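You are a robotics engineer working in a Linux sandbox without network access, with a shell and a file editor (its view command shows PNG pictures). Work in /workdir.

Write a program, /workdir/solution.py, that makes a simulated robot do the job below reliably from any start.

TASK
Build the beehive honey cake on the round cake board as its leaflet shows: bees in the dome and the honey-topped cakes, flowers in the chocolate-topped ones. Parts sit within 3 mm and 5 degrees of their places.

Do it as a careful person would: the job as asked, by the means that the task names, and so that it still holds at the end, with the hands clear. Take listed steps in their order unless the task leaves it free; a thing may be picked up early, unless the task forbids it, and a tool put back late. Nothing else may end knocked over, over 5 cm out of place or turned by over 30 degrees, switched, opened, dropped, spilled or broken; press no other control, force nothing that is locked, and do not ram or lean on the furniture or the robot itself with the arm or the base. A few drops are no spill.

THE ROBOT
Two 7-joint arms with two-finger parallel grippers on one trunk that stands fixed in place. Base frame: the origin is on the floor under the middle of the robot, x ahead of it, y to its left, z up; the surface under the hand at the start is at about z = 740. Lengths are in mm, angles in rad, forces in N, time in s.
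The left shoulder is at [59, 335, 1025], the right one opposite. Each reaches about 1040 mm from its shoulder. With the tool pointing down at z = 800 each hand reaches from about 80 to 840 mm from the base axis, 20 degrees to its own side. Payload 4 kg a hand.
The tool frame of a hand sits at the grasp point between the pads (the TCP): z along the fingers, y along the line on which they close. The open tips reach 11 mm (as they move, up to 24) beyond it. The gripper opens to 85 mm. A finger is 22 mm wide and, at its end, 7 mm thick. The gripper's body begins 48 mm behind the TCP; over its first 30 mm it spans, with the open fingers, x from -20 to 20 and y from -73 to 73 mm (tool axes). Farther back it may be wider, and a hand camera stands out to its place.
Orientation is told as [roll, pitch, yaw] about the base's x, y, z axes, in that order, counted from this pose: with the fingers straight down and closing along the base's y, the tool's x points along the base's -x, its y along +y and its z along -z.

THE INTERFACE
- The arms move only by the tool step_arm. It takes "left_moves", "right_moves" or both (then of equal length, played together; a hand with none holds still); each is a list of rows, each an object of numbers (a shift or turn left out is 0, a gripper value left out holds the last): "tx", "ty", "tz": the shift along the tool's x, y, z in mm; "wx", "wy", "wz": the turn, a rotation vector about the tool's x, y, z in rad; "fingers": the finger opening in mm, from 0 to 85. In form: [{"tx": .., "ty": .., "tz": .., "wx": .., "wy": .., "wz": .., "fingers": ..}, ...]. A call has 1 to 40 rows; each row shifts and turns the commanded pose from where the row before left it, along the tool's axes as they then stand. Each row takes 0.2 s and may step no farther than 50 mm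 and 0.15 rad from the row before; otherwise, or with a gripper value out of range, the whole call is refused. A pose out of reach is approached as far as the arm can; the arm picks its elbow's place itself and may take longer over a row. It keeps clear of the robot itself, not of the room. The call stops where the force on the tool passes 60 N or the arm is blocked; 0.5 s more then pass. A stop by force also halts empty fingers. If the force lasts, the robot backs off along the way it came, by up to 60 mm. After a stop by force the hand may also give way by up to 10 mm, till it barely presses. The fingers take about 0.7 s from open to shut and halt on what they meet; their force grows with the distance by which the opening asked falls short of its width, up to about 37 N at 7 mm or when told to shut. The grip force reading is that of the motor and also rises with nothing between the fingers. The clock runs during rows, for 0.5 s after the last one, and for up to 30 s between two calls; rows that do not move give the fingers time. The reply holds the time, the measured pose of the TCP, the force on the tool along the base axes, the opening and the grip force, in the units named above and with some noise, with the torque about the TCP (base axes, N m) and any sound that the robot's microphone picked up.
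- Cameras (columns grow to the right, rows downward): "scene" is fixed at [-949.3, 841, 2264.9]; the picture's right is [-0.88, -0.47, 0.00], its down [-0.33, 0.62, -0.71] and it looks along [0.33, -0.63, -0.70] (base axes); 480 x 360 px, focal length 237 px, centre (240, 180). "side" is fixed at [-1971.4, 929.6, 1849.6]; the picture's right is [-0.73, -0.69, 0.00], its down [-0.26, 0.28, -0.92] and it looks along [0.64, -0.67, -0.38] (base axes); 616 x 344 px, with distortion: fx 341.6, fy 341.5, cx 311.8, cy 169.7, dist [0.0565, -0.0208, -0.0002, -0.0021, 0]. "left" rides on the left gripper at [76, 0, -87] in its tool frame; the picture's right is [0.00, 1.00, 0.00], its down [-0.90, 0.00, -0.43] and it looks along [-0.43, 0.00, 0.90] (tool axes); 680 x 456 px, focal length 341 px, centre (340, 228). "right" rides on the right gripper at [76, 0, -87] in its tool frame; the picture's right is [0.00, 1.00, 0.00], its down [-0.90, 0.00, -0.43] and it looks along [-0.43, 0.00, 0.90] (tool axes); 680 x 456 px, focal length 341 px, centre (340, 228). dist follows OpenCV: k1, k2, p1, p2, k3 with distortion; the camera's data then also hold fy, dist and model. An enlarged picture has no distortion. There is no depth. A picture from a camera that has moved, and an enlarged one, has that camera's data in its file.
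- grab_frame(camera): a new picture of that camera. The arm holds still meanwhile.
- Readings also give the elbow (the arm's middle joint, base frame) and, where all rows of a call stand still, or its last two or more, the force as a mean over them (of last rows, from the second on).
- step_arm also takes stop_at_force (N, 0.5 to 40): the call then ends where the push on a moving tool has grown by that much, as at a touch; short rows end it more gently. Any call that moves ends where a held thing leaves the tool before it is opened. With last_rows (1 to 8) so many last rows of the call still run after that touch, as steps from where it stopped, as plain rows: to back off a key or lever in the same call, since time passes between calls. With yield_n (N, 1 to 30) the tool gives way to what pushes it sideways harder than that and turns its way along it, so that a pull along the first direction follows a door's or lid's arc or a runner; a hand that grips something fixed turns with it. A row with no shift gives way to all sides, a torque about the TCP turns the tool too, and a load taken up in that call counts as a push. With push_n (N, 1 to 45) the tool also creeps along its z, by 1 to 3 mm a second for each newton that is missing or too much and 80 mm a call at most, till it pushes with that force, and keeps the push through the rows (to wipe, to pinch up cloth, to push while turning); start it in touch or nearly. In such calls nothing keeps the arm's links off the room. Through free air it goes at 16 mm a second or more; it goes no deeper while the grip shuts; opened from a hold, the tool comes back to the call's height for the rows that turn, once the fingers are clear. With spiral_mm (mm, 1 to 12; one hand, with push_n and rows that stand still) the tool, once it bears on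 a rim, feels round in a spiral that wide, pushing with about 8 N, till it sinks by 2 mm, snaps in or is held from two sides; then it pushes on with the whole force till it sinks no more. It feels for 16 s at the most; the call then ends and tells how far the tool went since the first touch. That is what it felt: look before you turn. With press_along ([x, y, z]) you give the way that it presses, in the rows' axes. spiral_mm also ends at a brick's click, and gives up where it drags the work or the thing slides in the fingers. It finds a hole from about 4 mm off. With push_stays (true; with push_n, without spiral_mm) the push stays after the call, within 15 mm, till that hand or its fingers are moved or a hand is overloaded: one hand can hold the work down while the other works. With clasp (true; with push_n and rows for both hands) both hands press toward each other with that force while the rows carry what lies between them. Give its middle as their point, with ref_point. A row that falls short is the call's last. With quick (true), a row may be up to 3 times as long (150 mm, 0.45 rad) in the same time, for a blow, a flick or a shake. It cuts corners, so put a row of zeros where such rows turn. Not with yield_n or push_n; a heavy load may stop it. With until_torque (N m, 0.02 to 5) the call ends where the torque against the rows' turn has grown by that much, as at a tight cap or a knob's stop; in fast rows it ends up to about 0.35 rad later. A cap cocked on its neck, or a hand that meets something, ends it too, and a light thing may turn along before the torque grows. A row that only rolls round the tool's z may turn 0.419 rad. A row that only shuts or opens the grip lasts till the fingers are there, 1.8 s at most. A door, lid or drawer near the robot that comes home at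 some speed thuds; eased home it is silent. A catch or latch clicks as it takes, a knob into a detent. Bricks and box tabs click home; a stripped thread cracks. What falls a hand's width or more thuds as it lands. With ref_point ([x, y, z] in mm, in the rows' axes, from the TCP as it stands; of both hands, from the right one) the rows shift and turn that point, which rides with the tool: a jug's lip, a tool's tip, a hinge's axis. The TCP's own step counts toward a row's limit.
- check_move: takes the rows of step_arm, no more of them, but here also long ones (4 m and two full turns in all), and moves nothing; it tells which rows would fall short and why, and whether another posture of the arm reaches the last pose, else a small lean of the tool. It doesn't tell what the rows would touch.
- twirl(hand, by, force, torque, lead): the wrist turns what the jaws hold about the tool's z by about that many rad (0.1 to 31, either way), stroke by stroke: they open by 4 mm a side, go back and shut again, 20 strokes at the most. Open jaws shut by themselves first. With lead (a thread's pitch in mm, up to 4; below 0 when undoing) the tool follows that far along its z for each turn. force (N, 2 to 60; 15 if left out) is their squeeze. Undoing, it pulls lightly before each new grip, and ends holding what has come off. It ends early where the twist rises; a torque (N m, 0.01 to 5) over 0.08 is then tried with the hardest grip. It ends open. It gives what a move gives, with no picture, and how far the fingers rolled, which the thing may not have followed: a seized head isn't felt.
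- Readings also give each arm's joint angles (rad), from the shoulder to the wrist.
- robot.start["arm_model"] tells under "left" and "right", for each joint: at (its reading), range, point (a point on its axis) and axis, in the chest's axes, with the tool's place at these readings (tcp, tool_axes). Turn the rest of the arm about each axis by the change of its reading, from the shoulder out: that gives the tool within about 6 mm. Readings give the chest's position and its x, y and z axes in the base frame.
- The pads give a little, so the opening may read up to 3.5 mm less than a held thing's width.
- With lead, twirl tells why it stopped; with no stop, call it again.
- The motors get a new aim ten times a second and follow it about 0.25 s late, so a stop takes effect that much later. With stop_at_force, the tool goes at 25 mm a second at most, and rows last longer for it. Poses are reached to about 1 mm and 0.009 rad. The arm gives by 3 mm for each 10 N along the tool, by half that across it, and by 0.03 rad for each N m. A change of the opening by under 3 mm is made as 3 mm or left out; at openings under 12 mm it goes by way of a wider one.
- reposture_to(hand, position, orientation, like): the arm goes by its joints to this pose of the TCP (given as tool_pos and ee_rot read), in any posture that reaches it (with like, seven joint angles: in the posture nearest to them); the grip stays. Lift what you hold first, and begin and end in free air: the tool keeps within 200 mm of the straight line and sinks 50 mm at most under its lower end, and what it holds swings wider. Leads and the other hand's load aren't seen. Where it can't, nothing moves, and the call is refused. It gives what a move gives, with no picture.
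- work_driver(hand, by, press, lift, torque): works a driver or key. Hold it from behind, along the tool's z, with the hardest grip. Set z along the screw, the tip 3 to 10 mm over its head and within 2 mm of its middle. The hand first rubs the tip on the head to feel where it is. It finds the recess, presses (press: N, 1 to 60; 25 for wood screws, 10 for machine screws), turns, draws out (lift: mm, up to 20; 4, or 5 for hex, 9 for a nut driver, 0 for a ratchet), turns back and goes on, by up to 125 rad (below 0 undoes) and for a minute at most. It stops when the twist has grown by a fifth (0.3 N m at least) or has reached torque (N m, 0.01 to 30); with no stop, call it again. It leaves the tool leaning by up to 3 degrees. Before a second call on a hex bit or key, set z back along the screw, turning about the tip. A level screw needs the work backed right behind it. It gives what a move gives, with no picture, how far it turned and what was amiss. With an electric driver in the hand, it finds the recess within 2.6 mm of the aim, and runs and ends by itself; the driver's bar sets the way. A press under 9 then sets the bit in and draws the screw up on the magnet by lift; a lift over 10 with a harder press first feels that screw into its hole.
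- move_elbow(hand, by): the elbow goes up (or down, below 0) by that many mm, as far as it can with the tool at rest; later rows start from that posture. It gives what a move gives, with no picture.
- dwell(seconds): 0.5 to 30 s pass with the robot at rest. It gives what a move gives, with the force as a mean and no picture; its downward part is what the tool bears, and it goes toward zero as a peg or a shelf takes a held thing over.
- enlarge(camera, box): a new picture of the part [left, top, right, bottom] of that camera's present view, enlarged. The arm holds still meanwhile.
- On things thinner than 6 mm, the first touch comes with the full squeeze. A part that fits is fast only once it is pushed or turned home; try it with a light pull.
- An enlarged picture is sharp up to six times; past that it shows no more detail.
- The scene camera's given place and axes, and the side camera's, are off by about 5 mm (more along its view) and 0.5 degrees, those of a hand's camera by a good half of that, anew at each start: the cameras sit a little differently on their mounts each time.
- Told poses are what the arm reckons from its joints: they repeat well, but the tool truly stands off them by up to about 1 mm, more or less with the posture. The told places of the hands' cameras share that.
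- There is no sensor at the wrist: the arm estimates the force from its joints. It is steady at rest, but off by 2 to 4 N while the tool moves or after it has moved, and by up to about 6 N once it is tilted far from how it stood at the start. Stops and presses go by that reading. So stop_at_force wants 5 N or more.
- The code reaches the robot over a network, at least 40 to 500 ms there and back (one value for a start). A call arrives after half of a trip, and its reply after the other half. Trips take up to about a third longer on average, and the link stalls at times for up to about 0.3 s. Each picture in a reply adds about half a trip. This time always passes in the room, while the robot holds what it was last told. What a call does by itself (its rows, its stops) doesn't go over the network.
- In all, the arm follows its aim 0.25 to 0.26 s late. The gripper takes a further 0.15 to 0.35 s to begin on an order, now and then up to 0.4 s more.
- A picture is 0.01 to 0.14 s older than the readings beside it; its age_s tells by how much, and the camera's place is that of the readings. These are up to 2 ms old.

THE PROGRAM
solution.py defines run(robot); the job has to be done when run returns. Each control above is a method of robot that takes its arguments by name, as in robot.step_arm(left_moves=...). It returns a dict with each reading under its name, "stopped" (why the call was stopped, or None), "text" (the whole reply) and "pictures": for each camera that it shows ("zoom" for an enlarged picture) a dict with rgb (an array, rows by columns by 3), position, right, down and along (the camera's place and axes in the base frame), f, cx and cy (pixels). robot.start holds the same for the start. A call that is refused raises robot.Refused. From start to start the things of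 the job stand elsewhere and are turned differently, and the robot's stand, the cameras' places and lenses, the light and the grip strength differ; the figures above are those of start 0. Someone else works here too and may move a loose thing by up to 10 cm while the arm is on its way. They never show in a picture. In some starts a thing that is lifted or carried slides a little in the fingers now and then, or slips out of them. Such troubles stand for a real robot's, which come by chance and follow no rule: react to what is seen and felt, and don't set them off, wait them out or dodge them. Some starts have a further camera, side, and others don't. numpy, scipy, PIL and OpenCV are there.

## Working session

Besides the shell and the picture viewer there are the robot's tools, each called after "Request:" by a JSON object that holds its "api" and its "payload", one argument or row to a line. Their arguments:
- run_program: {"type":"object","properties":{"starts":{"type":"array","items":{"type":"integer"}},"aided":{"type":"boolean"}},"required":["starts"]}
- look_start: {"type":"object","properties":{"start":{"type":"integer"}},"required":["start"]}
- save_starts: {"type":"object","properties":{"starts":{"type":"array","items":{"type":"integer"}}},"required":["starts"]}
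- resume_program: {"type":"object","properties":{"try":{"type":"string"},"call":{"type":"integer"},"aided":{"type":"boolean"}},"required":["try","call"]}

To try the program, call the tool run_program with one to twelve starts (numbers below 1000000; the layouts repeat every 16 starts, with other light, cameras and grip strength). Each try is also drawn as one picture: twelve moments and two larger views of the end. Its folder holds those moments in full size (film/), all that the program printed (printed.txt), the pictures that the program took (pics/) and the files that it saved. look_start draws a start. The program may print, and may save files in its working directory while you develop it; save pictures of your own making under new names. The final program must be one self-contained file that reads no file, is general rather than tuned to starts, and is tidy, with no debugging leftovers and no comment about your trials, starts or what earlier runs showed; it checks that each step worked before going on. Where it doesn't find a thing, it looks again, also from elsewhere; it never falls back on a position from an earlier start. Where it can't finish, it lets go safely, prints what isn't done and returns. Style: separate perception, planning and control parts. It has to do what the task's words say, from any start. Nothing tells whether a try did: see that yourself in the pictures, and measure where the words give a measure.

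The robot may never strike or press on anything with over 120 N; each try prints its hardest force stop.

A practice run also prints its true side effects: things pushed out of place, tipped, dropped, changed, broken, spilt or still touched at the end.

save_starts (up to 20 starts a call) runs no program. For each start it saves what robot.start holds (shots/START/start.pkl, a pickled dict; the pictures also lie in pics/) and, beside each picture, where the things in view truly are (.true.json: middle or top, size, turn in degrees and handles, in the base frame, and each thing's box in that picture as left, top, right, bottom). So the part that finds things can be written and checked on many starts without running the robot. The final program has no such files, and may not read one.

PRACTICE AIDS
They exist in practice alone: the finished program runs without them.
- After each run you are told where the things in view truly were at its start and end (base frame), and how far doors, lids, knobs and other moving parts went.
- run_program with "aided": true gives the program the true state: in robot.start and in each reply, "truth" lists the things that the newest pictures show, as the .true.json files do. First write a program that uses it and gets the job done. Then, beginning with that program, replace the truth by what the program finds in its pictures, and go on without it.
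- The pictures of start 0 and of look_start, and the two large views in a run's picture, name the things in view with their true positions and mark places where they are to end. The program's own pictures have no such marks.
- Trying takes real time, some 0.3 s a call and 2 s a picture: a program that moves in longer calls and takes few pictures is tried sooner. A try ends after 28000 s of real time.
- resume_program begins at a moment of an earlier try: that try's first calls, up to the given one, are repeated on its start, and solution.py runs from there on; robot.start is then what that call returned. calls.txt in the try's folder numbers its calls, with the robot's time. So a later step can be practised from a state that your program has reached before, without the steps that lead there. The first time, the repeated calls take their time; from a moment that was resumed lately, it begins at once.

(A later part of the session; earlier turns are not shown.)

```bash
cd /workdir && cat src/40_control.py src/44_hands.py
```

```text
# ======================================================================================
# Control
# ======================================================================================

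TOUCH = 7.0                  # force at which a careful move stops
LEAST_GRIP = 0.5             # grip force below which nothing is between the fingers
SPREAD = 4.0                 # how far the fingers open beyond the width of a hole that they hold
LAST_STEPS = np.array([6.1, 3.05, 0])    # the fingers make no shorter ones


class Mishap(Exception):
    """Something did not go as planned; the job looks again and plans anew."""


class Lost(Mishap):
    """A thing isn't where it was believed to be, and is marked to be searched for."""

    def __init__(self, thing):
        super().__init__(f"the {thing.kind.name} isn't where it was")
        thing.lost = True


class Arm:
    """One arm with its gripper and camera. Both arms share one dict of the latest readings."""

    def __init__(self, robot, side, readings):
        self.robot, self.side, self.readings = robot, side, readings
        chest = frame(readings["chest position"], np.array(readings["chest axes"]).T)
        self.linkage = Linkage(readings["arm_model"][side], chest)
        self.home = self.linkage.forward(self.linkage.home)[0]
        self.aim = self.pose
        self.camera = Camera(robot.grab_frame(camera=side)["pictures"][side], self.pose)

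    def read(self, name):
        return np.array(self.readings[f"{self.side}_{name}"], float)

    @property
    def pose(self):
        turn = Rotation.from_euler("xyz", self.read("ee_rot")).as_matrix()
        return frame(self.read("tool_pos"), turn @ POINTING_DOWN)

    @property
    def joints(self):
        return self.read("joint angles")

    @property
    def gap(self):
        return float(self.read("finger_gap"))

    @property
    def pinching(self):
        return self.read("grip_force") > LEAST_GRIP

    @property
    def at_home(self):
        return norm(self.aim[:3, 3] - self.home[:3, 3]) < 20

    def call(self, control, **arguments):
        try:
            reply = getattr(self.robot, control)(**arguments)
        except self.robot.Refused as refusal:
            self.aim = self.pose
            raise Mishap(f"a move was refused: {refusal}") from refusal
        self.readings.update(reply)
        if reply["stopped"] or "commanded pose is now" in reply["text"]:
            self.aim = self.pose
            raise Mishap((reply["stopped"] or "the arm fell short").split(";")[0])

    def follow(self, poses, gap=None, **options):
        """Moves through the poses, one a row, and lets the arm come to rest. Rows are relative,
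        so the aim is then drawn half way to where the arm is; the next move makes up for that."""
        rows = []
        for pose in poses:
            step, self.aim = inv(self.aim) @ pose, pose
            rows.append(dict(zip(("tx", "ty", "tz", "wx", "wy", "wz"),
                                 map(float, (*step[:3, 3], *spin_vector(step))))))
        rows += [{}, {}]
        if gap is not None:
            rows[0]["fingers"] = float(min(gap, FULL_GAP))
        for first in range(0, len(rows), 40):
            self.call("step_arm", **{f"{self.side}_moves": rows[first:first + 40]}, **options)
        self.aim = shifted(self.aim, self.offset(self.aim) / 2)

    def offset(self, goal):
        """How the fingertips stand off their place at that pose."""
        return apply(self.pose, fingertip(0) * Z) - apply(goal, fingertip(0) * Z)

    def move(self, goal, stride=12.0):
        self.follow(glide(self.aim, goal, stride))

    def align(self, goal, within):
        """Creeps up to a pose nearby until the fingertips are that close to it sideways."""
        for _ in range(3):
            if (norm(self.offset(goal)[:2]) > within or abs(self.offset(goal)[2]) > 2
                    or norm(spin_vector(inv(goal) @ self.aim)) > 0.01):
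                self.move(goal)

    def lower_to(self, z):
        """Goes straight down, the last stretch slowly, and stops at any touch."""
        goal = shifted(self.aim, (z - self.aim[2, 3]) * Z)
        near = shifted(goal, min(6, self.aim[2, 3] - z) * Z)
        self.follow(glide(self.aim, near, 3.5) + glide(near, goal, 2.1), stop_at_force=TOUCH)

    def rise(self, height):
        near = shifted(self.aim, 8 * Z)
        self.follow(glide(self.aim, near, 4.1) + glide(near, shifted(self.aim, height * Z), 15))

    def set_gap(self, *gaps):
        """Goes through these openings, and to the last one again if the call is cut short."""
        rows = [{"fingers": float(np.clip(gap, 0, FULL_GAP))} for gap in gaps]
        for asked in (rows, rows[-1:]):
            with suppress(Mishap):
                return self.call("step_arm", **{f"{self.side}_moves": asked})

    def spread(self, width):
        """Opens in short steps, so as to meet the wall of a hole gently, and presses on it."""
        self.set_gap(*(width + SPREAD - LAST_STEPS))

    def pinch(self, gaps, force):
        """Closes in short steps to one of these openings after another, until the grip has
        that force. Tells whether something is held."""
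        for gap in gaps:
            self.set_gap(*(gap + LAST_STEPS))
            if self.read("grip_force") > force:
                break
        return self.pinching

    def go_home(self):
        """Goes by the joints to the resting posture; the hand has to be in free air."""
        if abs(self.joints - self.linkage.home).max() > 0.3 or not self.at_home:
            angles = Rotation.from_matrix(self.home[:3, :3] @ POINTING_DOWN).as_euler("xyz")
            self.call("reposture_to", hand=self.side, position=self.home[:3, 3].tolist(),
                      orientation=angles.tolist(), like=self.linkage.home.tolist())
            self.aim = self.home

    def look(self, points=None, margin=12.0):
        """A new view: the whole picture, or the part that shows these points."""
        if points is None:
            picture = self.robot.grab_frame(camera=self.side)["pictures"][self.side]
        else:
            box = self.camera.box_around(self.pose, points, margin)
            picture = self.robot.enlarge(camera=self.side, box=box)["pictures"]["zoom"]
        return View(picture, self.camera, self.pose, self.gap)

    def look_at_pads(self):
        return [self.look(apply(self.pose, pad.vertices), 5) for pad in pad_shape(self.gap).pieces]


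class Hands:
    """Both arms in the world that they know. One works while the other rests at its side."""

    def __init__(self, robot):
        readings = dict(robot.start)
        self.arms = [Arm(robot, side, readings) for side in ("right", "left")]
        self.world = World()
        self.active = self.arms[0]
        self.load = self.grasp = None        # what the active arm holds, and how
        self.way_out = None                  # the height at which it is clear of the parts again

    def travel(self, arm, goal, gap=None):
        if arm is not self.active:
            self.park()
            self.active = arm
        if self.load:
            balls = laden_balls(self.load.kind, self.grasp)
        else:
            balls = np.vstack([hand_balls(arm.gap), hand_balls(arm.gap if gap is None else gap)])
        found = route(self.world, arm.linkage, arm.joints, arm.aim, goal, balls, [self.load])
        if not found:
            raise Mishap("the arm has no free way")
        arm.follow(found[0], gap)
        if gap is not None and abs(arm.gap - min(gap, FULL_GAP)) > 3:
            arm.set_gap(gap)

    def park(self):
        arm = self.active
        if not arm.at_home:
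            try:
                self.travel(arm, arm.home)
            except Mishap:
                back = unit(arm.home[:3, 3] - arm.aim[:3, 3]) * (100, 100, 0)
                arm.move(shifted(arm.aim, back + (arm.home[2, 3] - arm.aim[2, 3]) * Z))
        arm.go_home()

    def back_off(self):
        """Comes straight up from among the parts."""
        arm = self.active
        if self.way_out is not None and self.way_out > arm.aim[2, 3] + 8:
            arm.rise(self.way_out - arm.aim[2, 3])
        self.way_out = None

    def go_and_look(self, target, eyes, points=None, margin=12.0):
        """A view of the target from one of the eyes, the earlier ones preferred."""
        options = [(cost + (arm is not self.active), tool, arm) for arm in self.arms
                   for cost, tool in viewpoints(self.world, arm, target, eyes)]
        for _, tool, arm in sorted(options, key=lambda option: option[0]):
            if route(self.world, arm.linkage, arm.joints, arm.aim, tool, hand_balls(arm.gap)):
                self.travel(arm, tool)
                return arm.look(points, margin)
        raise Mishap("there is no place to look from")

    def measure(self, view, thing, earlier=()):
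        """Brings a thing's pose up to date from a view. Tells whether the view shows it."""
        fit = track(view, thing, self.world.things, earlier)
        if fit:
            self.world.correct(thing, fit.pose)
        return fit is not None

    def take(self, part, step):
        """Comes down on the part, looking twice on the way, grips it and lifts it."""
        arm, grasp, planned = step.arm, step.grasp, part.pose
        tool, views = planned @ grasp.tool, []
        self.travel(arm, shifted(tool, HOVER * Z), grasp.loose)
        self.way_out = arm.aim[2, 3]
        clear = part.hull[:, 2].max() + 6 - pad_bottom(tool, grasp.width)
        for _ in range(2):
            view = arm.look(part.hull, 16)
            if not self.measure(view, part, views):
                raise Lost(part)
            views.append(view.screened(part, self.world.things))
            shift, turn = part.position - planned[:3, 3], spin_vector(part.pose @ inv(planned))
            if norm(shift) > 8 or norm(turn) > 0.3:
                raise Mishap("it lies otherwise than it seemed")
            tool = frame(planned[:3, 3] + shift * (1, 1, 0),
                         spin(turn * Z) @ planned[:3, :3]) @ grasp.tool
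            arm.align(shifted(tool, clear * Z), 1.5 if len(views) == 1 else 0.8)
        arm.lower_to(tool[2, 3])
        if part.kind.held_inside:
            arm.spread(grasp.width)
        elif not arm.pinch(grasp.width - np.array(part.kind.squeezes), part.kind.grip):
            arm.set_gap(grasp.loose)
            raise Lost(part)
        held = inv(arm.pose) @ part.pose
        held[1, 3] = (inv(tool) @ part.pose)[1, 3]
        self.load, self.grasp = part, grasp._replace(tool=inv(held))
        part.base, part.studied = None, False
        self.back_off()
        if part.kind.held_inside:
            self.check_load(arm.look(self.load_hull()))

    def load_hull(self):
        return apply(self.active.pose @ inv(self.grasp.tool), self.load.kind.shape.hull.vertices)

    def check_load(self, view):
        """Measures how the part sits in the fingers, where it may have slid."""
        part = self.load
        fit = track_held(view, part.kind, inv(self.grasp.tool))
        if not fit:
            if self.active.pinching or part.kind.held_inside:
                self.lay_down()
            else:
                self.let_go()
            raise Lost(part)
        part.pose, self.grasp = view.tool @ fit.pose, self.grasp._replace(tool=inv(fit.pose))

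    def let_go(self):
        self.load.pose, self.load = self.active.pose @ inv(self.grasp.tool), None
        self.active.set_gap(self.grasp.loose)

    def put(self, step, limits):
        """Brings the held part over its site, looks at both twice, lowers it and lets go.
        It then has to be seen there, within the limits."""
        arm, part, site, pose = self.active, self.load, step.site, step.pose
        self.travel(arm, shifted(letting_go(site, pose, self.grasp), HOVER * Z))
        self.way_out, views, anchors = arm.aim[2, 3], [], site.anchors
        planned = {anchor: anchor.pose for anchor in anchors}
        for play in (1.5, 0.5):
            view = arm.look(np.vstack([self.load_hull(), *(anchor.hull for anchor in anchors)]), 8)
            self.check_load(view)
            anchor = next((anchor for anchor in anchors if self.measure(view, anchor, views)), None)
            if anchor:
                views.append(view.screened(anchor, map(copy.copy, self.world.besides(anchor))))
                anchors, moved = [anchor], anchor.pose @ inv(planned[anchor])
                turn = spin(yaw_of(moved) * (anchor.kind is BOARD) * Z)
                pose = frame(apply(moved, step.pose[:3, 3]), turn @ step.pose[:3, :3])
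            elif anchors and not views:
                raise Lost(anchors[0])
            clear = max(part.kind.tip - part.kind.seat, POCKET_DEPTH) + 4
            arm.align(shifted(pose @ self.grasp.tool, clear * Z), play)
        arm.lower_to(letting_go(site, pose, self.grasp)[2, 3])
        self.let_go()
        part.pose, part.base = pose, site.base
        self.back_off()
        if not (self.measure(arm.look(part.hull, 16), part) and within(limits, part.kind, part.pose, pose)):
            raise Lost(part)

    def lay_down(self):
        """Lays the held part on a free spot of the table, however it sits in the fingers."""
        arm, part, hull = self.active, self.load, self.load_hull()
        lowest = min(hull[:, 2].min(), pad_bottom(arm.pose, arm.gap)) - PAD_LIFT
        hovers = [shifted(arm.aim, spot - (*hull.mean(0)[:2], lowest - HOVER))
                  for spot in self.world.free_spots(part, 6)]
        down = arm.aim[2, 3] + TABLE - lowest
        for hover in sorted(hovers, key=arm.linkage.strain):
            with suppress(Mishap):
                self.travel(arm, hover)
                break
        self.way_out, part.lost = arm.aim[2, 3], True
        for _ in range(2):
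            with suppress(Mishap):
                arm.lower_to(down)
                break
        self.let_go()
        self.back_off()
```

```bash
cd /workdir && cat src/50_job.py; cat dev/l.sh dev/p4.py dev/log.py
```

```text
# ======================================================================================
# The job
# ======================================================================================

AIMED_AT = 1.8, 3.5 * DEGREE         # a part that was just put farther off than this is set again
TOLERATED = 2.7, 4.5 * DEGREE        # the task's tolerance, less that of a measurement
BEARABLE = 4.0, 10 * DEGREE          # work goes on atop a part that seems no farther off than this
ATTEMPTS, ROUNDS = 14, 5

# Stations of the survey: rows of (x, z, forward lean), and each arm's y.
SURVEY_ROWS = (440, 1030, 0), (640, 1150, 0.7), (610, 1030, 0.12), (740, 1030, 0.55)
SURVEY_COLUMNS = {"right": (-400, -80), "left": (470, 170)}
SURVEY_SHIFTS = (0, 0, 0), (-30, -60, 20), (-30, 60, 20)


class Job:
    def __init__(self, robot):
        self.hands, self.places = Hands(robot), leaflet()
        self.world, self.survey_shifts = self.hands.world, itertools.cycle(SURVEY_SHIFTS)

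    @property
    def board(self):
        return next(iter(self.world.all_of(BOARD)), None)

    def wake(self):
        """Sends the arms to their sides, and measures where their cameras sit. The pads are
        seen against one background after another, until they fit well."""
        for arm in self.hands.arms:
            views = arm.look_at_pads()
            for ahead in (0, 80, 160):
                with suppress(Mishap):
                    arm.go_home()
                    if ahead:
                        arm.move(shifted(arm.home, ahead * X), 30)
                views = views[-2:] + arm.look_at_pads()
                fit = fit_pads(views)
                if fit.quality > SURE - 0.05:
                    break
            arm.camera.mount = inv(fit.pose) @ arm.camera.mount
            with suppress(Mishap):
                arm.go_home()

    def survey(self):
        """Looks the whole table over, in pairs of pictures, for what is missing of the kit and
        for what is in the way. Each survey looks from other places than the one before."""
        pairs, world, shift = [], self.world, next(self.survey_shifts)
        for arm in self.hands.arms:
            for row, (x, z, lean) in enumerate(SURVEY_ROWS):
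                turn = spin(-lean * Y) @ spin(TAU / 2 * Z) @ POINTING_DOWN
                for y in SURVEY_COLUMNS[arm.side][::(-1) ** row]:
                    with suppress(Mishap):
                        self.hands.travel(arm, frame(np.add((x, y, z), shift), turn), 0)
                        first = arm.look()
                        arm.move(shifted(arm.aim, 40 * Y), 41)
                        pairs.append((first, arm.look()))
        views = [view for view, _ in pairs if view.tool[2, 3] < 1100]
        world.things += detect(views, KINDS, world.things)
        points = np.vstack([np.empty((0, 3)), *(stereo_points(*pair, world.things) for pair in pairs)])
        world.set_clutter(pillars(points, world.things))
        for kind in PARTS:
            while world.lacks(kind) and self.follow_up(stray := Thing(kind, np.eye(4)), views):
                world.things.append(stray)

    def study(self, thing, pose):
        """Looks for a thing near a pose, closely and from two sides. Tells whether it is there."""
        guess, others, views = replace(thing, pose=pose), self.world.besides(thing), []
        eyes = [guess.position + 70 * way + (-back, 0, 180 + thing.kind.radius)
                for back in (0, 70, 140) for way in heading(around(6) + TAU / 4)]
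        eyes.sort(key=lambda eye: round(sum(other.hides(guess.hull, eye).mean() for other in others), 1))
        with suppress(Mishap):
            for _ in range(2):
                views.append(self.hands.go_and_look(guess.position, eyes, guess.hull, 22))
                eyes = [eye for eye in eyes if norm(eye - views[0].eye) > 110]
        fit = len(views) == 2 and examine(views, guess, others)
        if not fit or any(overlap(Thing(thing.kind, fit.pose), other)
                          for other in others if other.kind is thing.kind and not other.lost):
            return False
        self.world.correct(thing, fit.pose)
        self.world.set_clutter(thing.disown(self.world.tops))
        thing.base, thing.studied, thing.lost = self.world.under(thing), False, False
        return True

    def follow_up(self, thing, views):
        """Studies each spot where the views may show the thing. Tells whether it was found."""
        tried = []
        for view in views:
            for pose in sightings(view, thing, self.world.besides(thing)):
                if at_hand(pose) and all(norm(pose[:3, 3] - point) > 8 for point in tried):
                    tried.append(pose[:3, 3])
                    if self.study(thing, pose):
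                        return True
        return False

    def search(self, thing):
        """Finds a lost thing again: where it lay, then from above round there.
        If it is nowhere near, it is forgotten."""
        def views(middle):
            for target in [middle, *(middle + 110 * heading(around(4)))]:
                with suppress(Mishap):
                    yield self.hands.go_and_look(target, [target + (-back, 0, 300) for back in (0, 100, 200)])

        in_the_air = thing.position[2] > thing.floor + 35
        if not (not in_the_air and self.study(thing, thing.pose)
                or self.follow_up(thing, views(np.r_[thing.position[:2], TABLE]))):
            self.world.forget(thing)

    def find_doorway(self, ring):
        """Looks at the ring's side from one way after another, to learn how it is turned.
        A doorway that no view shows is taken to be in the part that was not seen."""
        unseen, bearing = np.ones(360), yaw_of(ring.pose) - TAU / 4
        for _ in range(5):
            eyes = [ring.position + out * heading(bearing + aside) + up * Z
                    for aside in (0, 0.35, -0.35, 0.7, -0.7) for out, up in ((190, 190), (150, 170))]
            view = self.hands.go_and_look(ring.position, eyes, ring.hull)
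            if not self.hands.measure(view, ring):
                raise Lost(ring)
            darkness = doorway_darkness(view.screened(ring, self.world.things), ring)
            unseen[np.isfinite(darkness)] = 0
            best = np.argmax(np.nan_to_num(darkness))
            ring.studied = darkness[best] > 0.4 and np.isfinite(darkness[[best - 2, best - 358]]).all()
            if not darkness[best] > 0.25:
                best = np.argmax(sum(np.roll(unseen, step) * (90 - abs(step)) for step in range(-45, 46)))
            bearing = best * DEGREE
            if ring.studied:
                break
        ring.pose = ring.pose @ level(0 * Z, bearing + TAU / 4 - yaw_of(ring.pose))

    def is_filled(self, place, limits=TOLERATED):
        part = place.part
        return (part in self.world.things and not part.lost
                and part.base is (place.below.part if place.below else self.board)
                and part.base is not None and (part.studied or part.kind is not DOORWAY)
                and np.less(misplacement(place, self.board), limits).all())

    def recover(self):
        """Gets the hand clear, checks what it holds, and finds whatever is lost."""
        hands = self.hands
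        hands.back_off()
        if hands.load:
            with suppress(Lost):
                hands.check_load(hands.active.look(hands.load_hull()))
        if hands.load and any(thing.lost for thing in self.world.things):
            hands.lay_down()
        for thing in list(self.world.things):
            if thing.lost and thing in self.world.things:
                self.search(thing)

    def bring(self, part, goals, done):
        """Moves a part toward the goal sites, transfer by transfer, until it is seen to be done."""
        hands, made, failed = self.hands, [], []
        for _ in range(ATTEMPTS):
            step = None
            try:
                self.recover()
                if part not in self.world.things or not goals():
                    break
                if part.kind is DOORWAY and not part.studied and not hands.load:
                    self.find_doorway(part)
                if not hands.load and done():
                    return True
                sites, grip = goals(), (hands.active, hands.grasp) if hands.load else None
                step = plan_step(self.world, hands.arms, part, sites, grip, made, failed)
                if step:
                    if not hands.load:
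                        hands.take(part, step)
                    hands.put(step, AIMED_AT if step.site in sites else np.inf)
                    made.append(step)
                elif hands.load:
                    hands.lay_down()
                elif not hands.active.at_home:
                    hands.park()
                else:
                    break
            except Mishap as mishap:
                print(f"{part.kind.name}: {mishap}")
                if step:
                    failed.append(step)
        self.free_hand()
        return False

    def set_aside(self, part):
        """Lays a part on a free spot of the table, after whatever rests on it."""
        start = part.position
        return (all(self.set_aside(load) for load in self.world.resting_on(part))
                and self.bring(part, lambda: [site for site in table_sites(self.world, part)
                                              if flat_distance(site.poses[0][:3, 3], start) > 80],
                               lambda: part.base is None and flat_distance(part.position, start) > 60))

    def fill(self, place):
        """Brings a part to the place: any that is free, after taking away what lies on it or in
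        the place. If need be the loose parts round it, or the part itself, are first set aside.
        Tells whether one is seen to sit there."""
        world = self.world

        def goals():
            ready = self.board and (not place.below or self.is_filled(place.below, BEARABLE))
            return [goal_site(place, self.board)] if ready else []

        def bring():
            in_the_way = [thing for site in goals() for thing in world.taking_up(place.part, site)]
            return (all(self.set_aside(thing) for thing in world.resting_on(place.part) + in_the_way)
                    and self.bring(place.part, goals, lambda: self.is_filled(place, AIMED_AT))
                    or self.is_filled(place))

        taken = [other.part for other in self.places
                 if other is not place and self.is_filled(other, BEARABLE)]
        parts = [part for part in world.all_of(place.kind) if part not in taken]
        parts.sort(key=lambda part: (part is not place.part, not part.base, -world.room_around(part)))
        for place.part in parts:
            if bring():
                return True
        return bool(parts) and any(
            place.part in world.things and goals() and self.set_aside(other) and bring()
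            for other in [*world.loose_near(place.part), place.part])

    def inspect(self):
        """Looks at the board and at each thing on it once more."""
        hands, board = self.hands, self.board
        for foot in (place for place in self.places if not place.below):
            stack = [place for place in self.places if flat_distance(place.point, foot.point) < 1]
            top = stack[-1].part.top
            eyes = [top + (-back, 0, up) for up in (170, 220) for back in (0, 60, 120)]
            if not hands.measure(hands.go_and_look(top, eyes), board):
                raise Lost(board)
            view = hands.active.look(np.vstack([place.part.hull for place in stack]))
            for place in stack:
                if place.kind.tip and len(stack) > 2:
                    view = hands.active.look(place.part.hull)
                place.part.lost = not (hands.measure(view, place.part) and self.is_filled(place))

    def free_hand(self):
        with suppress(Mishap):
            self.hands.back_off()
            if self.hands.load:
                self.hands.lay_down()

    def open_places(self):
        return [place for place in self.places if not self.is_filled(place)]

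    def take_stock(self, *kinds):
        """Finds what is lost, and surveys the table while things of these kinds are missing."""
        with suppress(Mishap):
            self.recover()
        for _ in SURVEY_SHIFTS:
            if any(map(self.world.lacks, kinds)):
                self.survey()

    def build(self):
        """Fills the places in their order, then checks them all; what is amiss is done again."""
        self.wake()
        for _ in range(ROUNDS):
            for place in self.places:
                self.take_stock(BOARD, place.kind)
                if not self.is_filled(place) and not self.fill(place):
                    break
            else:
                with suppress(Mishap):
                    self.inspect()
                    self.recover()
                    if not self.open_places():
                        return

    def finish(self):
        """Lets go, takes the hands away and tells what isn't done."""
        self.free_hand()
        with suppress(Mishap):
            self.hands.park()
        undone = Counter(place.kind.name for place in self.open_places())
        if undone:
            print("Not in place:", ", ".join(f"{count} x {name}" for name, count in undone.items()))


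def run(robot):
    job = Job(robot)
    try:
        job.build()
    finally:
        job.finish()
#!/bin/bash
# dev/l.sh RUN from_time to_time [grep]
awk -v a=$2 -v b=$3 '$1>=a && $1<=b' runs/$1/log.txt | grep -E "${4:-.}" | sed -E 's/\[ +/[/g; s/ +\]/]/g; s/  +/ /g; s/true yaw/Y/; s/ seen [0-9.]+//; s/([0-9]\.[0-9])[0-9]([] ])/\1\2/g; s/\.( |\])/\1/g; s/\.0( |\]|$)/\1/g'
# python3 -m dev.p4 RUN CK x y : planner internals for a part
from dev.ev import *
from dev.p1 import FA,links,desc
S=pickle.load(open(f'runs/{sys.argv[1]}/ck{sys.argv[2]}.pkl','rb'));W=World();W.things=things_of(S['things']);W.clutter=cKDTree(S['cells'])
p=np.array(list(map(float,sys.argv[3:5])));part=min(W.things,key=lambda t:flat_distance(t.position,p));d,L=links(0);arms=[FA(h,L[h]) for h in L]
if __name__=='__main__':
    print(part.kind.name,part.pose.round(2),part.hull[:,2].min())
    for P in pinches(part.kind,part.pose): print('pinch',P.centre-part.position,P.axis,'w %.1f spread %.1f cost %.1f'%P[2:])
    G=list(grasps_of(part.kind,part.pose,part.floor));o=efforts(W,arms,part,Site([part.pose],part.base),G)[0][:,0];print(len(G),np.isfinite(o).any(0).sum())
    for s in table_sites(W,part):
        t,pu=efforts(W,arms,part,s,G);print(s.poses[0][:3,3],np.isfinite(pu+o[:,None]).sum())
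# development instrumentation: records pictures and prints what the job believes
import sys,traceback
NAME={'round cake board':BOARD,'doorway cake layer':DOORWAY,'widest plain cake layer':LAYERS[1],'wide cake layer':LAYERS[2],'medium cake layer':LAYERS[3],'narrow cake layer':LAYERS[4],'solid cake layer':LAYERS[5],'glazed cake dome':DOME,'honey-topped comb cake':HONEY,'chocolate-topped comb cake':CHOCOLATE,'sugar bee':BEE,'sugar flower':FLOWER}
G={};EV=[];LOG=open('log.txt','w')
def say(*a): print('%4.0f c%d'%(G['r'].last['time'],G['r'].calls),*a,file=LOG,flush=True)
def mid(kind,pose):
    h=kind.shape.cloud;return apply(pose,(h.min(0)+h.max(0))/2)
def vs(kind,pose):
    T=G['r'].truth;T=T['things'] if isinstance(T,dict) else T
    c=[u for u in T or [] if NAME.get(u['name']) is kind]
    if not c: return ''
    u=min(c,key=lambda u:norm(u['centre']-mid(kind,pose)));return 'ERR %s true yaw %s tilt %s foot %s'%((mid(kind,pose)-u['centre']).round(1),u['yaw'],u['tilt'],u['foot_top_z'][0])
def desc(T): return 'lean %.0f az %.0f cam%s'%(np.degrees(np.arccos(-T[2,2].round(6))),np.degrees(np.arctan2(T[1,2],T[0,2])) if T[2,2]>-.999 else np.degrees(np.arctan2(T[1,0],T[0,0])),'^' if T[2,0]>.05 else 'v' if T[2,0]<-.05 else '-')
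def dump(things): return [(KINDS.index(t.kind),t.pose,things.index(t.base) if t.base in things else None,t.studied,t.lost) for t in things]
def after(owner,name,fn):
    old=owner[name] if isinstance(owner,dict) else getattr(owner,name)
    def new(*a,**k):
        t0=time.process_time();r=old(*a,**k);G['dt']=time.process_time()-t0;fn(r,*a,**k);return r
    if isinstance(owner,dict): owner[name]=new
    else: setattr(owner,name,new)
def _track(r,view,thing,things,earlier=()):
    EV.append(dict(ev='track',pic=view.i,things=dump(things),i=things.index(thing) if thing in things else None,earlier=[v.i for v in earlier],fit=r and tuple(r)))
    say('  p%d'%view.i,thing.kind.name[:9],'NONE' if r is None else fs(r)+' d %s '%(r.pose[:3,3]-thing.position).round(1),vs(thing.kind,thing.pose if r is None else r.pose))
def _held(r,view,kind,held,*a,**k):
    EV.append(dict(ev='held',pic=view.i,kind=KINDS.index(kind),held=held,fit=r and r.pose));q=r and 'q %.2f'%r.quality;r=r and r.pose
    say('  p%d'%view.i,'held',q,'NONE' if r is None else 'd %s turn %s'%((r[:3,3]-held[:3,3]).round(1),np.degrees(spin_vector(r@inv(held))).round(1)),vs(kind,view.tool@(held if r is None else r)))
def _plan(st,world,arms,part,goals,grip=None,*a):
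    say('PLAN',part.kind.name,part.position.round(),'%.0fs'%G['dt'],st and '%s cost %.1f w%.1f %s > %s %s'%(st.arm.side,st.cost,st.grasp.width,'HELD' if grip else desc(part.pose@st.grasp.tool),'goal' if st.site in goals else 'hold' if st.site.base else 'table',desc(st.pose@st.grasp.tool)))
    if not grip: checkpoint()
def checkpoint():
    j=G['job'];T=j.world.things
    pickle.dump(dict(things=dump(T),cells=np.array(j.world.clutter.data),parts=[T.index(p.part) if p.part in T else None for p in j.places],cams={a.side:(a.camera.mount,a.camera.cast) for a in j.hands.arms},active=j.hands.active.side),open('ck%d.pkl'%G['r'].calls,'wb'))
def _look(v,arm,*a,**k): v.i=G['r'].n-1
after(globals(),'track',_track);after(globals(),'track_held',_held);after(globals(),'plan_step',_plan);after(Arm,'look',_look)
after(globals(),'detect',lambda r,views,kinds,*a:say('detect p%d %.0fs'%(views[-1].i,G['dt']),[(t.kind.name[:9],t.position.round().tolist()) for t in r] if len(kinds)<5 else ('missing',[k.name for k in KINDS for _ in range(k.count-sum(t.kind is k for t in [*r,*a[0]]))])))
after(globals(),'fit_pads',lambda f,*a:say('cal %.2f'%f.quality))
after(Arm,'set_gap',lambda r,a,*g:say('  gap asked %.1f is %.1f force %.1f'%(g[-1],a.gap,a.read('grip_force'))))
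after(Arm,'lower_to',lambda r,a,z,*k:say('  lowered off',np.r_[a.offset(G['goal'])[:2],a.pose[2,3]-z].round(1),'F',a.read('wrist_force'),'gap %.1f grip %.1f'%(a.gap,a.read('grip_force'))))
after(Arm,'align',lambda r,a,g,p:G.update(goal=g))
after(Job,'find_doorway',lambda r,j,t:say('door yaw %.1f'%np.degrees(yaw_of(t.pose)),vs(t.kind,t.pose)))
def mis(j,p):
    if p.part not in j.world.things or not j.board: return '-'
    r=misplacement(p,j.board);return '%.1f/%.1f'%(r[0],np.degrees(r[1]))
after(Job,'is_filled',lambda r,j,p,*l:l and p.part and p.part.base and l[0] is AIMED_AT and say('CHECK',p.kind.name,mis(j,p),r))
after(Job,'inspect',lambda r,j:say('INSPECT',*[mis(j,p)+'' if j.is_filled(p) else '!'+mis(j,p) for p in j.places]))
after(Job,'fill',lambda r,j,p:say('FILL',j.places.index(p),p.kind.name,r))
after(globals(),'examine',lambda f,V,t,*a:say('STUDY p%d %.0fs'%(V[0].i,G['dt']),t.kind.name[:9],t.position.round(),'NONE' if not f else fs(f),vs(t.kind,f.pose if f else t.pose)))
after(Hands,'lay_down',lambda r,h:say('LAID DOWN'))
after(Mishap,'__init__',lambda r,s,*a:say('MISHAP',*a))
def _job(r,j,robot):
    G['job']=j;S=globals().get('STATE')
    if S:
        S=pickle.loads(S);T=j.world.things=[Thing(KINDS[k],p,None,*s[:2]) for k,p,b,*s in S['things']];j.world.set_clutter(S['cells'][np.unique(S['cells'][:,:2],axis=0,return_index=True)[1]])
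        for t,(k,p,b,*s) in zip(T,S['things']): t.base=None if b is None else T[b]
        for p,i in zip(j.places,S['parts']): p.part=None if i is None else T[i]
        for a in j.hands.arms:
            a.camera.mount,a.camera.cast=S['cams'][a.side]
            if a.side==S['active']: j.hands.active=a
        j.wake=lambda:None
after(Job,'__init__',_job)
_run=run
def run(robot):
    G['r']=Recorder(robot)
    try: _run(G['r'])
    except Exception: traceback.print_exc(file=LOG);print(traceback.format_exc()[-400:])
    finally:
        pickle.dump(EV,open('events.pkl','wb'));pickle.dump({a.side:a.camera.mount for a in G['job'].hands.arms},open('mounts.pkl','wb'));checkpoint();say('END cpu %.0f'%time.process_time())
```

```bash
cd /workdir && dev/l.sh 029_start35 600 3000 'PLAN|MISHAP|FILL|STUDY' | head -50; echo; dev/l.sh 029_start38 600 3000 'PLAN|MISHAP|FILL|STUDY' | head -50
```

```text
 631 c375 FILL 13 sugar bee True
 631 c375 PLAN sugar bee [471 44 747] 3s left cost 9.6 w22.7 lean 42 az 12 camv > hold lean 51 az 53 cam^
 674 c395 PLAN sugar bee [577 46 798] 0s left cost 1.4 w22.9 lean 15 az -120 cam^ > goal lean 16 az -0 cam^
 706 c413 FILL 14 sugar bee True
 706 c413 PLAN sugar bee [651 -460 747] 3s right cost 7.7 w22.9 lean 42 az -113 camv > hold lean 52 az -45 cam^
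 748 c434 PLAN sugar bee [577 46 800] 0s right cost 1.3 w13.7 lean 0 az 43 cam- > goal lean 1 az -90 cam-
 773 c449 FILL 15 sugar bee True
 773 c449 PLAN sugar bee [513 -301 747] 0s None
 778 c450 PLAN sugar bee [513 -301 747] 0s None
 778 c450 PLAN sugar flower [617 -316 768] 0s left cost 2.7 w22.2 lean 55 az -18 cam^ > goal lean 23 az -117 camv
 804 c465 MISHAP the sugar flower isn't where it was
 812 c469 STUDY p160 2s sugar flo [520 200 750] [520.1 187.8 750] yaw 15.6 tilt 72.1 q 0.9 ERR [1.3 -0.5 -0.2] Y 44 tilt 72 foot 728
 812 c469 PLAN sugar bee [513 -301 747] 0s None
 823 c471 PLAN sugar bee [513 -301 747] 0s None
 823 c471 PLAN sugar bee [513 -301 747] 0s None
 823 c471 FILL 16 sugar bee False
 823 c471 PLAN sugar bee [513 -301 747] 0s None
 823 c471 PLAN sugar bee [513 -301 747] 0s None
 823 c471 FILL 16 sugar bee False
 823 c471 PLAN sugar bee [513 -301 747] 0s None
 823 c471 PLAN sugar bee [513 -301 747] 0s None
 823 c471 FILL 16 sugar bee False
 823 c471 PLAN sugar bee [513 -301 747] 0s None
 823 c471 PLAN sugar bee [513 -301 747] 0s None
 823 c471 FILL 16 sugar bee False
 823 c471 PLAN sugar bee [513 -301 747] 0s None
 823 c471 PLAN sugar bee [513 -301 747] 0s None
 823 c471 FILL 16 sugar bee False

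 616 c344 MISHAP stopped in row 3 (right hand): the held thing left the tool
 630 c354 FILL 12 chocolate-topped cake True
 630 c354 PLAN sugar bee [449 -44 747] 4s left cost 7.6 w22.6 lean 42 az 18 camv > hold lean 51 az 51 cam^
 674 c373 MISHAP the sugar bee isn't where it was
 684 c377 STUDY p134 16s sugar bee [641 56 798] NONE ERR [-264.3 171.3 44.4] Y 176 tilt 90 foot 738
 713 c383 STUDY p137 8s sugar bee [555 34 748] [554.9 39.3 745.9] yaw 90.1 tilt 90.4 q 0.9 ERR [60.3 255.1 -1] Y 152 tilt 90 foot 738
 713 c383 PLAN sugar bee [555 39 746] 0s None
 730 c385 PLAN sugar bee [555 39 746] 0s None
 730 c385 PLAN sugar bee [660 -377 747] 4s right cost 10.2 w22.9 lean 0 az -61 cam- > table lean 0 az 119 cam-
 766 c404 PLAN sugar bee [462 -40 748] 2s right cost 6.8 w22.7 lean 35 az -61 camv > hold lean 54 az 98 cam^
 793 c421 PLAN sugar bee [639 56 798] 0s left cost 0.2 w22.9 lean 0 az -75 cam- > goal lean 1 az 1 cam-
 831 c440 FILL 13 sugar bee True
 831 c440 PLAN sugar bee [905 -108 747] 4s right cost 14.9 w20.1 lean 42 az 50 cam^ > table lean 42 az 118 cam^
 887 c466 PLAN sugar bee [420 120 747] 5s right cost 7.1 w22.7 lean 35 az -24 camv > hold lean 55 az 98 cam^
 920 c483 PLAN sugar bee [638 56 798] 0s left cost 0.4 w22.9 lean 0 az -74 cam- > goal lean 1 az 1 cam-
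 965 c506 FILL 14 sugar bee True
 965 c506 PLAN sugar bee [490 -208 747] 1s right cost 5.7 w22.9 lean 35 az -115 camv > goal lean 51 az 3 cam^
 977 c511 MISHAP the sugar bee isn't where it was
 987 c516 STUDY p171 8s sugar bee [491 -208 747] [491 -208.4 746.8] yaw 159.7 tilt 90.7 q 0.9 ERR [-0.1 0.7 -0.1] Y 152 tilt 90 foot 738
 987 c516 PLAN sugar bee [491 -208 747] 4s right cost 8.9 w22.7 lean 35 az -118 camv > hold lean 56 az -8 cam^
1027 c532 PLAN sugar bee [557 190 798] 0s left cost 1.1 w13.6 lean 0 az 92 cam- > goal lean 1 az -89 cam-
1065 c550 FILL 15 sugar bee True
1065 c550 PLAN sugar bee [555 39 746] 0s None
1073 c552 PLAN sugar bee [555 39 746] 0s None
1073 c552 PLAN sugar flower [458 49 768] 0s right cost 3.3 w22.9 lean 42 az -18 camv > goal lean 32 az -44 cam^
1104 c569 MISHAP the sugar flower isn't where it was
1113 c574 STUDY p185 3s sugar flo [458 49 768] NONE ERR [-10.7 18.3 10] Y -67 tilt 72 foot 728
1128 c580 STUDY p188 2s sugar flo [470 18 760] [465 19.4 749.8] yaw -23.4 tilt 72.3 q 0.9 ERR [0.2 -1.6 0.3] Y -67 tilt 72 foot 728
1128 c580 PLAN sugar flower [465 19 750] 0s right cost 0.5 w22.2 lean 0 az 66 cam- > goal lean 0 az 21 cam-
1155 c596 PLAN sugar bee [555 39 746] 0s None
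1160 c597 PLAN sugar bee [555 39 746] 0s None
1160 c597 PLAN sugar bee [555 39 746] 0s None
1160 c597 FILL 16 sugar bee False
1160 c597 PLAN sugar bee [555 39 746] 0s None
1160 c597 PLAN sugar bee [555 39 746] 0s None
1160 c597 FILL 16 sugar bee False
1160 c597 PLAN sugar bee [555 39 746] 0s None
1160 c597 PLAN sugar bee [555 39 746] 0s None
1160 c597 FILL 16 sugar bee False
1160 c597 PLAN sugar bee [555 39 746] 0s None
1160 c597 PLAN sugar bee [555 39 746] 0s None
1160 c597 FILL 16 sugar bee False
1160 c597 PLAN sugar bee [555 39 746] 0s None
1160 c597 PLAN sugar bee [555 39 746] 0s None
1160 c597 FILL 16 sugar bee False
```

```bash
cd /workdir && export OMP_NUM_THREADS=1 && cat dev/p2.py; cat dev/p1.py | head -30; python3 -m dev.p4 029_start35 449 513 -301; python3 -m dev.p4 029_start38 383 555 39; ls runs/029_start35 | grep -v ck; ls runs/029_start35/film
```

```text
# why has a part no grasp? python3 -m dev.p2 RUN x y
from dev.ev import *
from dev.p1 import FA,links,desc
S=pickle.load(open(min(glob.glob(f'runs/{sys.argv[1]}/ck*.pkl'),key=lambda f:int(f.split('ck')[-1][:-4])),'rb'));W=World();W.things=things_of(S['things']);W.clutter=cKDTree(S['cells'])
p=np.array(list(map(float,sys.argv[2:4])));part=min(W.things,key=lambda t:flat_distance(t.position,p));d,L=links(0);arms=[FA(h,L[h]) for h in L]
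print(part.kind.name,part.pose.round(2));print([(t.kind.name,t.position.round()) for t in W.things if flat_distance(t.position,p)<t.kind.radius+90]);c=S['cells']
G=list(grasps_of(part.kind,part.pose,part.floor));rows=[]
for g in G:
    T=part.pose@g.tool
    for a in arms:
        s=(a.linkage.strain(T)+a.linkage.strain(shifted(T,50*Z)))/2
        if s<np.inf: rows.append((min(W.room(placed(T,pad_balls(g.width+8)),[part]),W.room(placed(T,body_balls(g.width+8)),[part])-2),a.side,s,g.width,desc(T),headroom(placed(T,body_balls(g.width+8)))))
for r in sorted(rows,reverse=True)[:8]: print('room %.1f %s strain %.1f w %.0f %s head %.0f'%r)
R=Run(sys.argv[1]);vs=[R[i] for i in range(10,42,2)];vs=sorted([v for v in vs if v.shows(part.position[None])[0]],key=lambda v:norm(v.eye-part.position))[:2];ims=[]
for v in vs:
    im=draw(v,[]);
    for q in v.project(c): cv2.circle(im,tuple(q.astype(int).tolist()),1,(0,0,255),-1)
    q=v.project(part.position);h=100;ims.append(cv2.warpAffine(im,np.array([[300/h,0,300-q[0]*300/h],[0,300/h,230-q[1]*300/h]]),(600,460)))
cv2.imwrite('view/a.png',np.hstack(ims))
# offline dry run of the planner on recorded worlds
from dev.s4 import *
from dev.k1 import links
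class FA:
    def __init__(s,side,l): s.side=side;s.linkage=l;s.home()
    def home(s): s.joints=s.linkage.home;s.aim=s.linkage.forward(s.joints)[0];s.at_home=True
def desc(T): return 'lean %2.0f az %4.0f cam%s'%(np.degrees(np.arccos(-T[2,2].round(6))),np.degrees(np.arctan2(T[1,2],T[0,2])) if T[2,2]>-.999 else np.degrees(np.arctan2(T[1,0],T[0,0])),'^' if T[2,0]>.05 else 'v' if T[2,0]<-.05 else '-')
def dry(run,verbose=0):
    W=world_of(run);d,L=links(0);arms=[FA(h,L[h]) for h in L];board=W.all_of(BOARD)[0];P=leaflet();n=0;T0=time.time();out=[]
    for pl in P:
        free=[t for t in W.all_of(pl.kind) if not any(p.part is t for p in P)]
        if not free: continue
        part=pl.part=free[0];txt=[];c0=None;p0=part.position.round()[:2]
        for k in range(5):
            t0=time.time();g=goal_site(pl,board);st=plan_step(W,arms,part,[g])
            if not st: txt.append('NO PLAN');c0=99;break
            a=st.arm;n+=1;c0=st.cost if c0 is None else c0
            for o in arms:
                if o is not a: o.home()
            A,B=part.pose@st.grasp.tool,letting_go(st.site,st.pose,st.grasp)
            txt.append('%s %.1f w%.0f %s rm%.0f > %s %s drop %.0f (%.0fs)'%(a.side[0],st.cost,st.grasp.width,desc(A),W.room(placed(A,hand_balls(st.grasp.width+8)),[part,part.base]),'goal' if st.site is g else 'hold' if st.site.base else 'table',desc(B),B[2,3]-(st.pose@st.grasp.tool)[2,3],time.time()-t0))
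            for T,bl in((A,hand_balls(st.grasp.width+8)),(B,laden_balls(part.kind,st.grasp))):
                r=route(W,a.linkage,a.joints,a.aim,shifted(T,HOVER*Z),bl,[part]);a.joints=r[1];a.aim=r[0][-1];a.at_home=False
            part.pose=st.pose;part.base=st.site.base
            if st.site is g: break
        if c0>(8 if pl.kind is BEE else 2.5) or verbose: out.append('  %s %s '%(pl.kind.name[:9],p0)+' | '.join(txt))
    print(run,'transfers',n,'cpu %.0f'%(time.time()-T0));print('\n'.join(out))
if __name__=='__main__':
    for r in sys.argv[1:]: dry(r,os.environ.get('V'))
sugar bee [[  -0.93    0.13   -0.35  513.28]
 [   0.35   -0.01   -0.94 -300.71]
 [  -0.12   -0.99   -0.04  747.  ]
 [   0.      0.      0.      1.  ]] 740.2931677814743
pinch [-0.01  0.01 -0.11] [ 0.94 -0.35  0.  ] w 22.7 spread 1.3 cost 0.5
pinch [ 0.   -0.02  0.01] [ 1.   -0.04  0.  ] w 21.9 spread 3.4 cost 1.4
pinch [-0.17  0.49 -0.1 ] [0.96 0.27 0.  ] w 20.0 spread 4.2 cost 1.8
pinch [ 1.03 -1.67  1.28] [0.83 0.55 0.  ] w 17.5 spread 2.4 cost 1.5
pinch [ 1.49 -2.63  2.93] [0.62 0.78 0.  ] w 17.1 spread 2.4 cost 1.7
pinch [ 1.29 -2.53  3.34] [0.35 0.94 0.  ] w 17.7 spread 3.5 cost 2.1
pinch [-0.23 -2.12 -0.31] [0.04 1.   0.  ] w 19.3 spread 3.1 cost 1.8
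pinch [-1.34 -2.35 -2.92] [-0.27  0.96  0.  ] w 21.2 spread 3.1 cost 1.9
pinch [-2.73 -3.02 -2.83] [-0.55  0.83  0.  ] w 22.1 spread 2.0 cost 1.8
pinch [0.02 0.01 0.01] [-0.78  0.62  0.  ] w 21.9 spread 3.3 cost 1.3
154 0
[460.    60.   746.95] 0
[ 480.   -100.    746.95] 0
[520.   200.   746.95] 0
sugar bee [[  0.12  -0.01   0.99 554.91]
 [  0.99  -0.12  -0.12  39.3 ]
 [  0.12   0.99  -0.01 745.97]
 [  0.     0.     0.     1.  ]] 738.8390179723611
pinch [0.   0.01 0.11] [0.12 0.99 0.  ] w 22.7 spread 1.3 cost 0.5
pinch [-0.02 -0.01 -0.01] [-0.2   0.98  0.  ] w 21.9 spread 3.3 cost 1.3
pinch [4.05 1.05 2.66] [-0.49  0.87  0.  ] w 22.2 spread 1.8 cost 1.8
pinch [2.76 0.1  2.5 ] [-0.73  0.68  0.  ] w 21.3 spread 3.0 cost 1.9
pinch [ 1.83 -1.56  2.4 ] [-0.91  0.42  0.  ] w 19.5 spread 3.8 cost 2.1
pinch [ 1.5  -2.71  0.21] [-0.99  0.12  0.  ] w 17.5 spread 2.2 cost 1.6
pinch [ 1.53 -2.53 -2.99] [-0.98 -0.2   0.  ] w 16.9 spread 2.8 cost 1.9
pinch [ 0.97 -1.68 -1.4 ] [-0.87 -0.49  0.  ] w 17.4 spread 2.6 cost 1.5
pinch [-0.35  0.37  0.11] [-0.68 -0.73  0.  ] w 20.0 spread 4.1 cost 1.8
pinch [ 0.02 -0.01 -0.01] [-0.42 -0.91  0.  ] w 21.9 spread 3.3 cost 1.3
192 0
[460.   -40.   747.13] 0
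[660.   -60.   747.13] 0
[420.   120.   747.13] 0
calls.txt
events.pkl
film
film.png
log.txt
mounts.pkl
p000.pkl
p001.pkl
p002.pkl
p003.pkl
p004.pkl
p005.pkl
p006.pkl
p007.pkl
p008.pkl
p009.pkl
p010.pkl
p011.pkl
p012.pkl
p013.pkl
p014.pkl
p015.pkl
p016.pkl
p017.pkl
p018.pkl
p019.pkl
p020.pkl
p021.pkl
p022.pkl
p023.pkl
p024.pkl
p025.pkl
p026.pkl
p027.pkl
p028.pkl
p029.pkl
p030.pkl
p031.pkl
p032.pkl
p033.pkl
p034.pkl
p035.pkl
p036.pkl
p037.pkl
p038.pkl
p039.pkl
p040.pkl
p041.pkl
p042.pkl
p043.pkl
p044.pkl
p045.pkl
p046.pkl
p047.pkl
p048.pkl
p049.pkl
p050.pkl
p051.pkl
p052.pkl
p053.pkl
p054.pkl
p055.pkl
p056.pkl
p057.pkl
p058.pkl
p059.pkl
p060.pkl
p061.pkl
p062.pkl
p063.pkl
p064.pkl
p065.pkl
p066.pkl
p067.pkl
p068.pkl
p069.pkl
p070.pkl
p071.pkl
p072.pkl
p073.pkl
p074.pkl
p075.pkl
p076.pkl
p077.pkl
p078.pkl
p079.pkl
p080.pkl
p081.pkl
p082.pkl
p083.pkl
p084.pkl
p085.pkl
p086.pkl
p087.pkl
p088.pkl
p089.pkl
p090.pkl
p091.pkl
p092.pkl
p093.pkl
p094.pkl
p095.pkl
p096.pkl
p097.pkl
p098.pkl
p099.pkl
p100.pkl
p101.pkl
p102.pkl
p103.pkl
p104.pkl
p105.pkl
p106.pkl
p107.pkl
p108.pkl
p109.pkl
p110.pkl
p111.pkl
p112.pkl
p113.pkl
p114.pkl
p115.pkl
p116.pkl
p117.pkl
p118.pkl
p119.pkl
p120.pkl
p121.pkl
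p122.pkl
p123.pkl
p124.pkl
p125.pkl
p126.pkl
p127.pkl
p128.pkl
p129.pkl
p130.pkl
p131.pkl
p132.pkl
p133.pkl
p134.pkl
p135.pkl
p136.pkl
p137.pkl
p138.pkl
p139.pkl
p140.pkl
p141.pkl
p142.pkl
p143.pkl
p144.pkl
p145.pkl
p146.pkl
p147.pkl
p148.pkl
p149.pkl
p150.pkl
p151.pkl
p152.pkl
p153.pkl
p154.pkl
p155.pkl
p156.pkl
p157.pkl
p158.pkl
p159.pkl
p160.pkl
p161.pkl
pics
printed.txt
solution.py
00_0s.png
01_43s.png
02_67s.png
03_113s.png
04_146s.png
05_212s.png
06_263s.png
07_363s.png
08_452s.png
09_622s.png
10_729s.png
11_823s.png
```

```bash
cd /workdir && dev/l.sh 029_start38 630 715; grep -n "sugar bee \[51" runs/029_start35/log.txt | head -3; cat dev/ev.py
```

```text
 630 c354 p128 chocolate [558.9 99.3 760] yaw 31.2 tilt 0 q 0.9 d [-0.3 -0.3 0] ERR [-0 0.3 0] Y -89 tilt 0 foot 760
 630 c354 CHECK chocolate-topped cake 0.4/0.3 True
 630 c354 FILL 12 chocolate-topped cake True
 630 c354 PLAN sugar bee [449 -44 747] 4s left cost 7.6 w22.6 lean 42 az 18 camv > hold lean 51 az 51 cam^
 646 c357 p129 sugar bee [447.3 -44 747] yaw -63.3 tilt 89.7 q 0.9 d [-1.1 -0 0] ERR [-451.3 73.1 -0] Y 176 tilt 90 foot 738
 649 c359 p130 sugar bee [447.6 -43.8 747] yaw -63.2 tilt 89.7 q 0.9 d [0.3 0.2 0] ERR [-451.1 73.3 -0] Y 176 tilt 90 foot 738
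 653 c361 lowered off [-0.1 -0.4 0.6] F [-2.9 -2.3 -2.2] gap 30.8 grip 0.1
 654 c362 gap asked 22.5 is 22.8 force 0.4
 656 c363 gap asked 22.2 is 22.8 force 1.8
 665 c366 p131 held q 0.8 d [0.7 -0.2 0.2] turn [-0.6 -0.5 0.4] ERR [-264.9 171.4 104.9] Y 176 tilt 90 foot 738
 665 c366 p131 honey-top [638.9 56.4 760] yaw 151.5 tilt 0 q 0.9 d [-0.5 0.8 0] ERR [-0.1 0.4 0] Y -89 tilt 0 foot 760
 667 c368 p132 held q 0.8 d [-0.6 0 -0.1] turn [-0.2 -4.2 0.1] ERR [-266.6 170.1 66.1] Y 176 tilt 90 foot 738
 667 c368 p132 honey-top [640.6 56.3 760] yaw 150.7 tilt 0 q 0.6 d [1.8 -0.1 0] ERR [1.7 0.3 0] Y -89 tilt 0 foot 760
 671 c370 lowered off [0.1 -0.4 0.2] F [-3.1 -1.1 0.5] gap 22.8 grip 2.2
 672 c371 gap asked 30.6 is 30.8 force 0
 674 c373 p133 sugar bee NONE ERR [-264.3 171.3 44.4] Y 176 tilt 90 foot 738
 674 c373 MISHAP the sugar bee isn't where it was
 684 c377 p134 sugar bee NONE ERR [-264.3 171.3 44.4] Y 176 tilt 90 foot 738
 684 c377 p135 sugar bee NONE ERR [-264.3 171.3 44.4] Y 176 tilt 90 foot 738
 684 c377 STUDY p134 16s sugar bee [641 56 798] NONE ERR [-264.3 171.3 44.4] Y 176 tilt 90 foot 738
 713 c383 p137 sugar bee NONE ERR [67.4 248.9 -5.6] Y 152 tilt 90 foot 738
 713 c383 p138 sugar bee NONE ERR [67.4 248.9 -5.6] Y 152 tilt 90 foot 738
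 713 c383 STUDY p137 8s sugar bee [555 34 748] [554.9 39.3 745.9] yaw 90.1 tilt 90.4 q 0.9 ERR [60.3 255.1 -1] Y 152 tilt 90 foot 738
 713 c383 PLAN sugar bee [555 39 746] 0s None
# python3 -m dev.ev RUN cols pics... : draw the recorded fits on the recorded pictures
from dev.v import *
def events(run): return pickle.load(open(f'runs/{run}/events.pkl','rb'))
def things_of(D):
    T=[Thing(KINDS[k],p,None,*s[:2]) for k,p,b,*s in D]
    for t,(k,p,b,*s) in zip(T,D): t.base=None if b is None else T[b]
    return T
if __name__=='__main__':
    run=sys.argv[1];R=Run(run);E=events(run);c=int(sys.argv[2]);ims=[]
    for a in sys.argv[3:]:
        a=list(map(int,a.split('-')))
        for i in range(a[0],a[-1]+1):
            v=R[i];it=[]
            for e in E:
                if e['pic']!=i or os.environ.get('RAW'): continue
                if e['ev']=='track' and e['i'] is not None: k,p=e['things'][e['i']][:2];it.append((KINDS[k].shape,e['fit'][0] if e['fit'] else p,'%.2f'%e['fit'][1] if e['fit'] else 'NONE'))
                if e['ev']=='held': it.append(((k:=KINDS[e['kind']]).shape.pinched(inv(e['held']),1 if k.tip or k.held_inside else v.gap/2/k.radius),v.tool@(e['held'] if e['fit'] is None else e['fit']),'NONE' if e['fit'] is None else ''))
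            ims.append(draw(v,it))
    montage(ims,'view/a.png',cols=c,w=min(680,1360//c))
```

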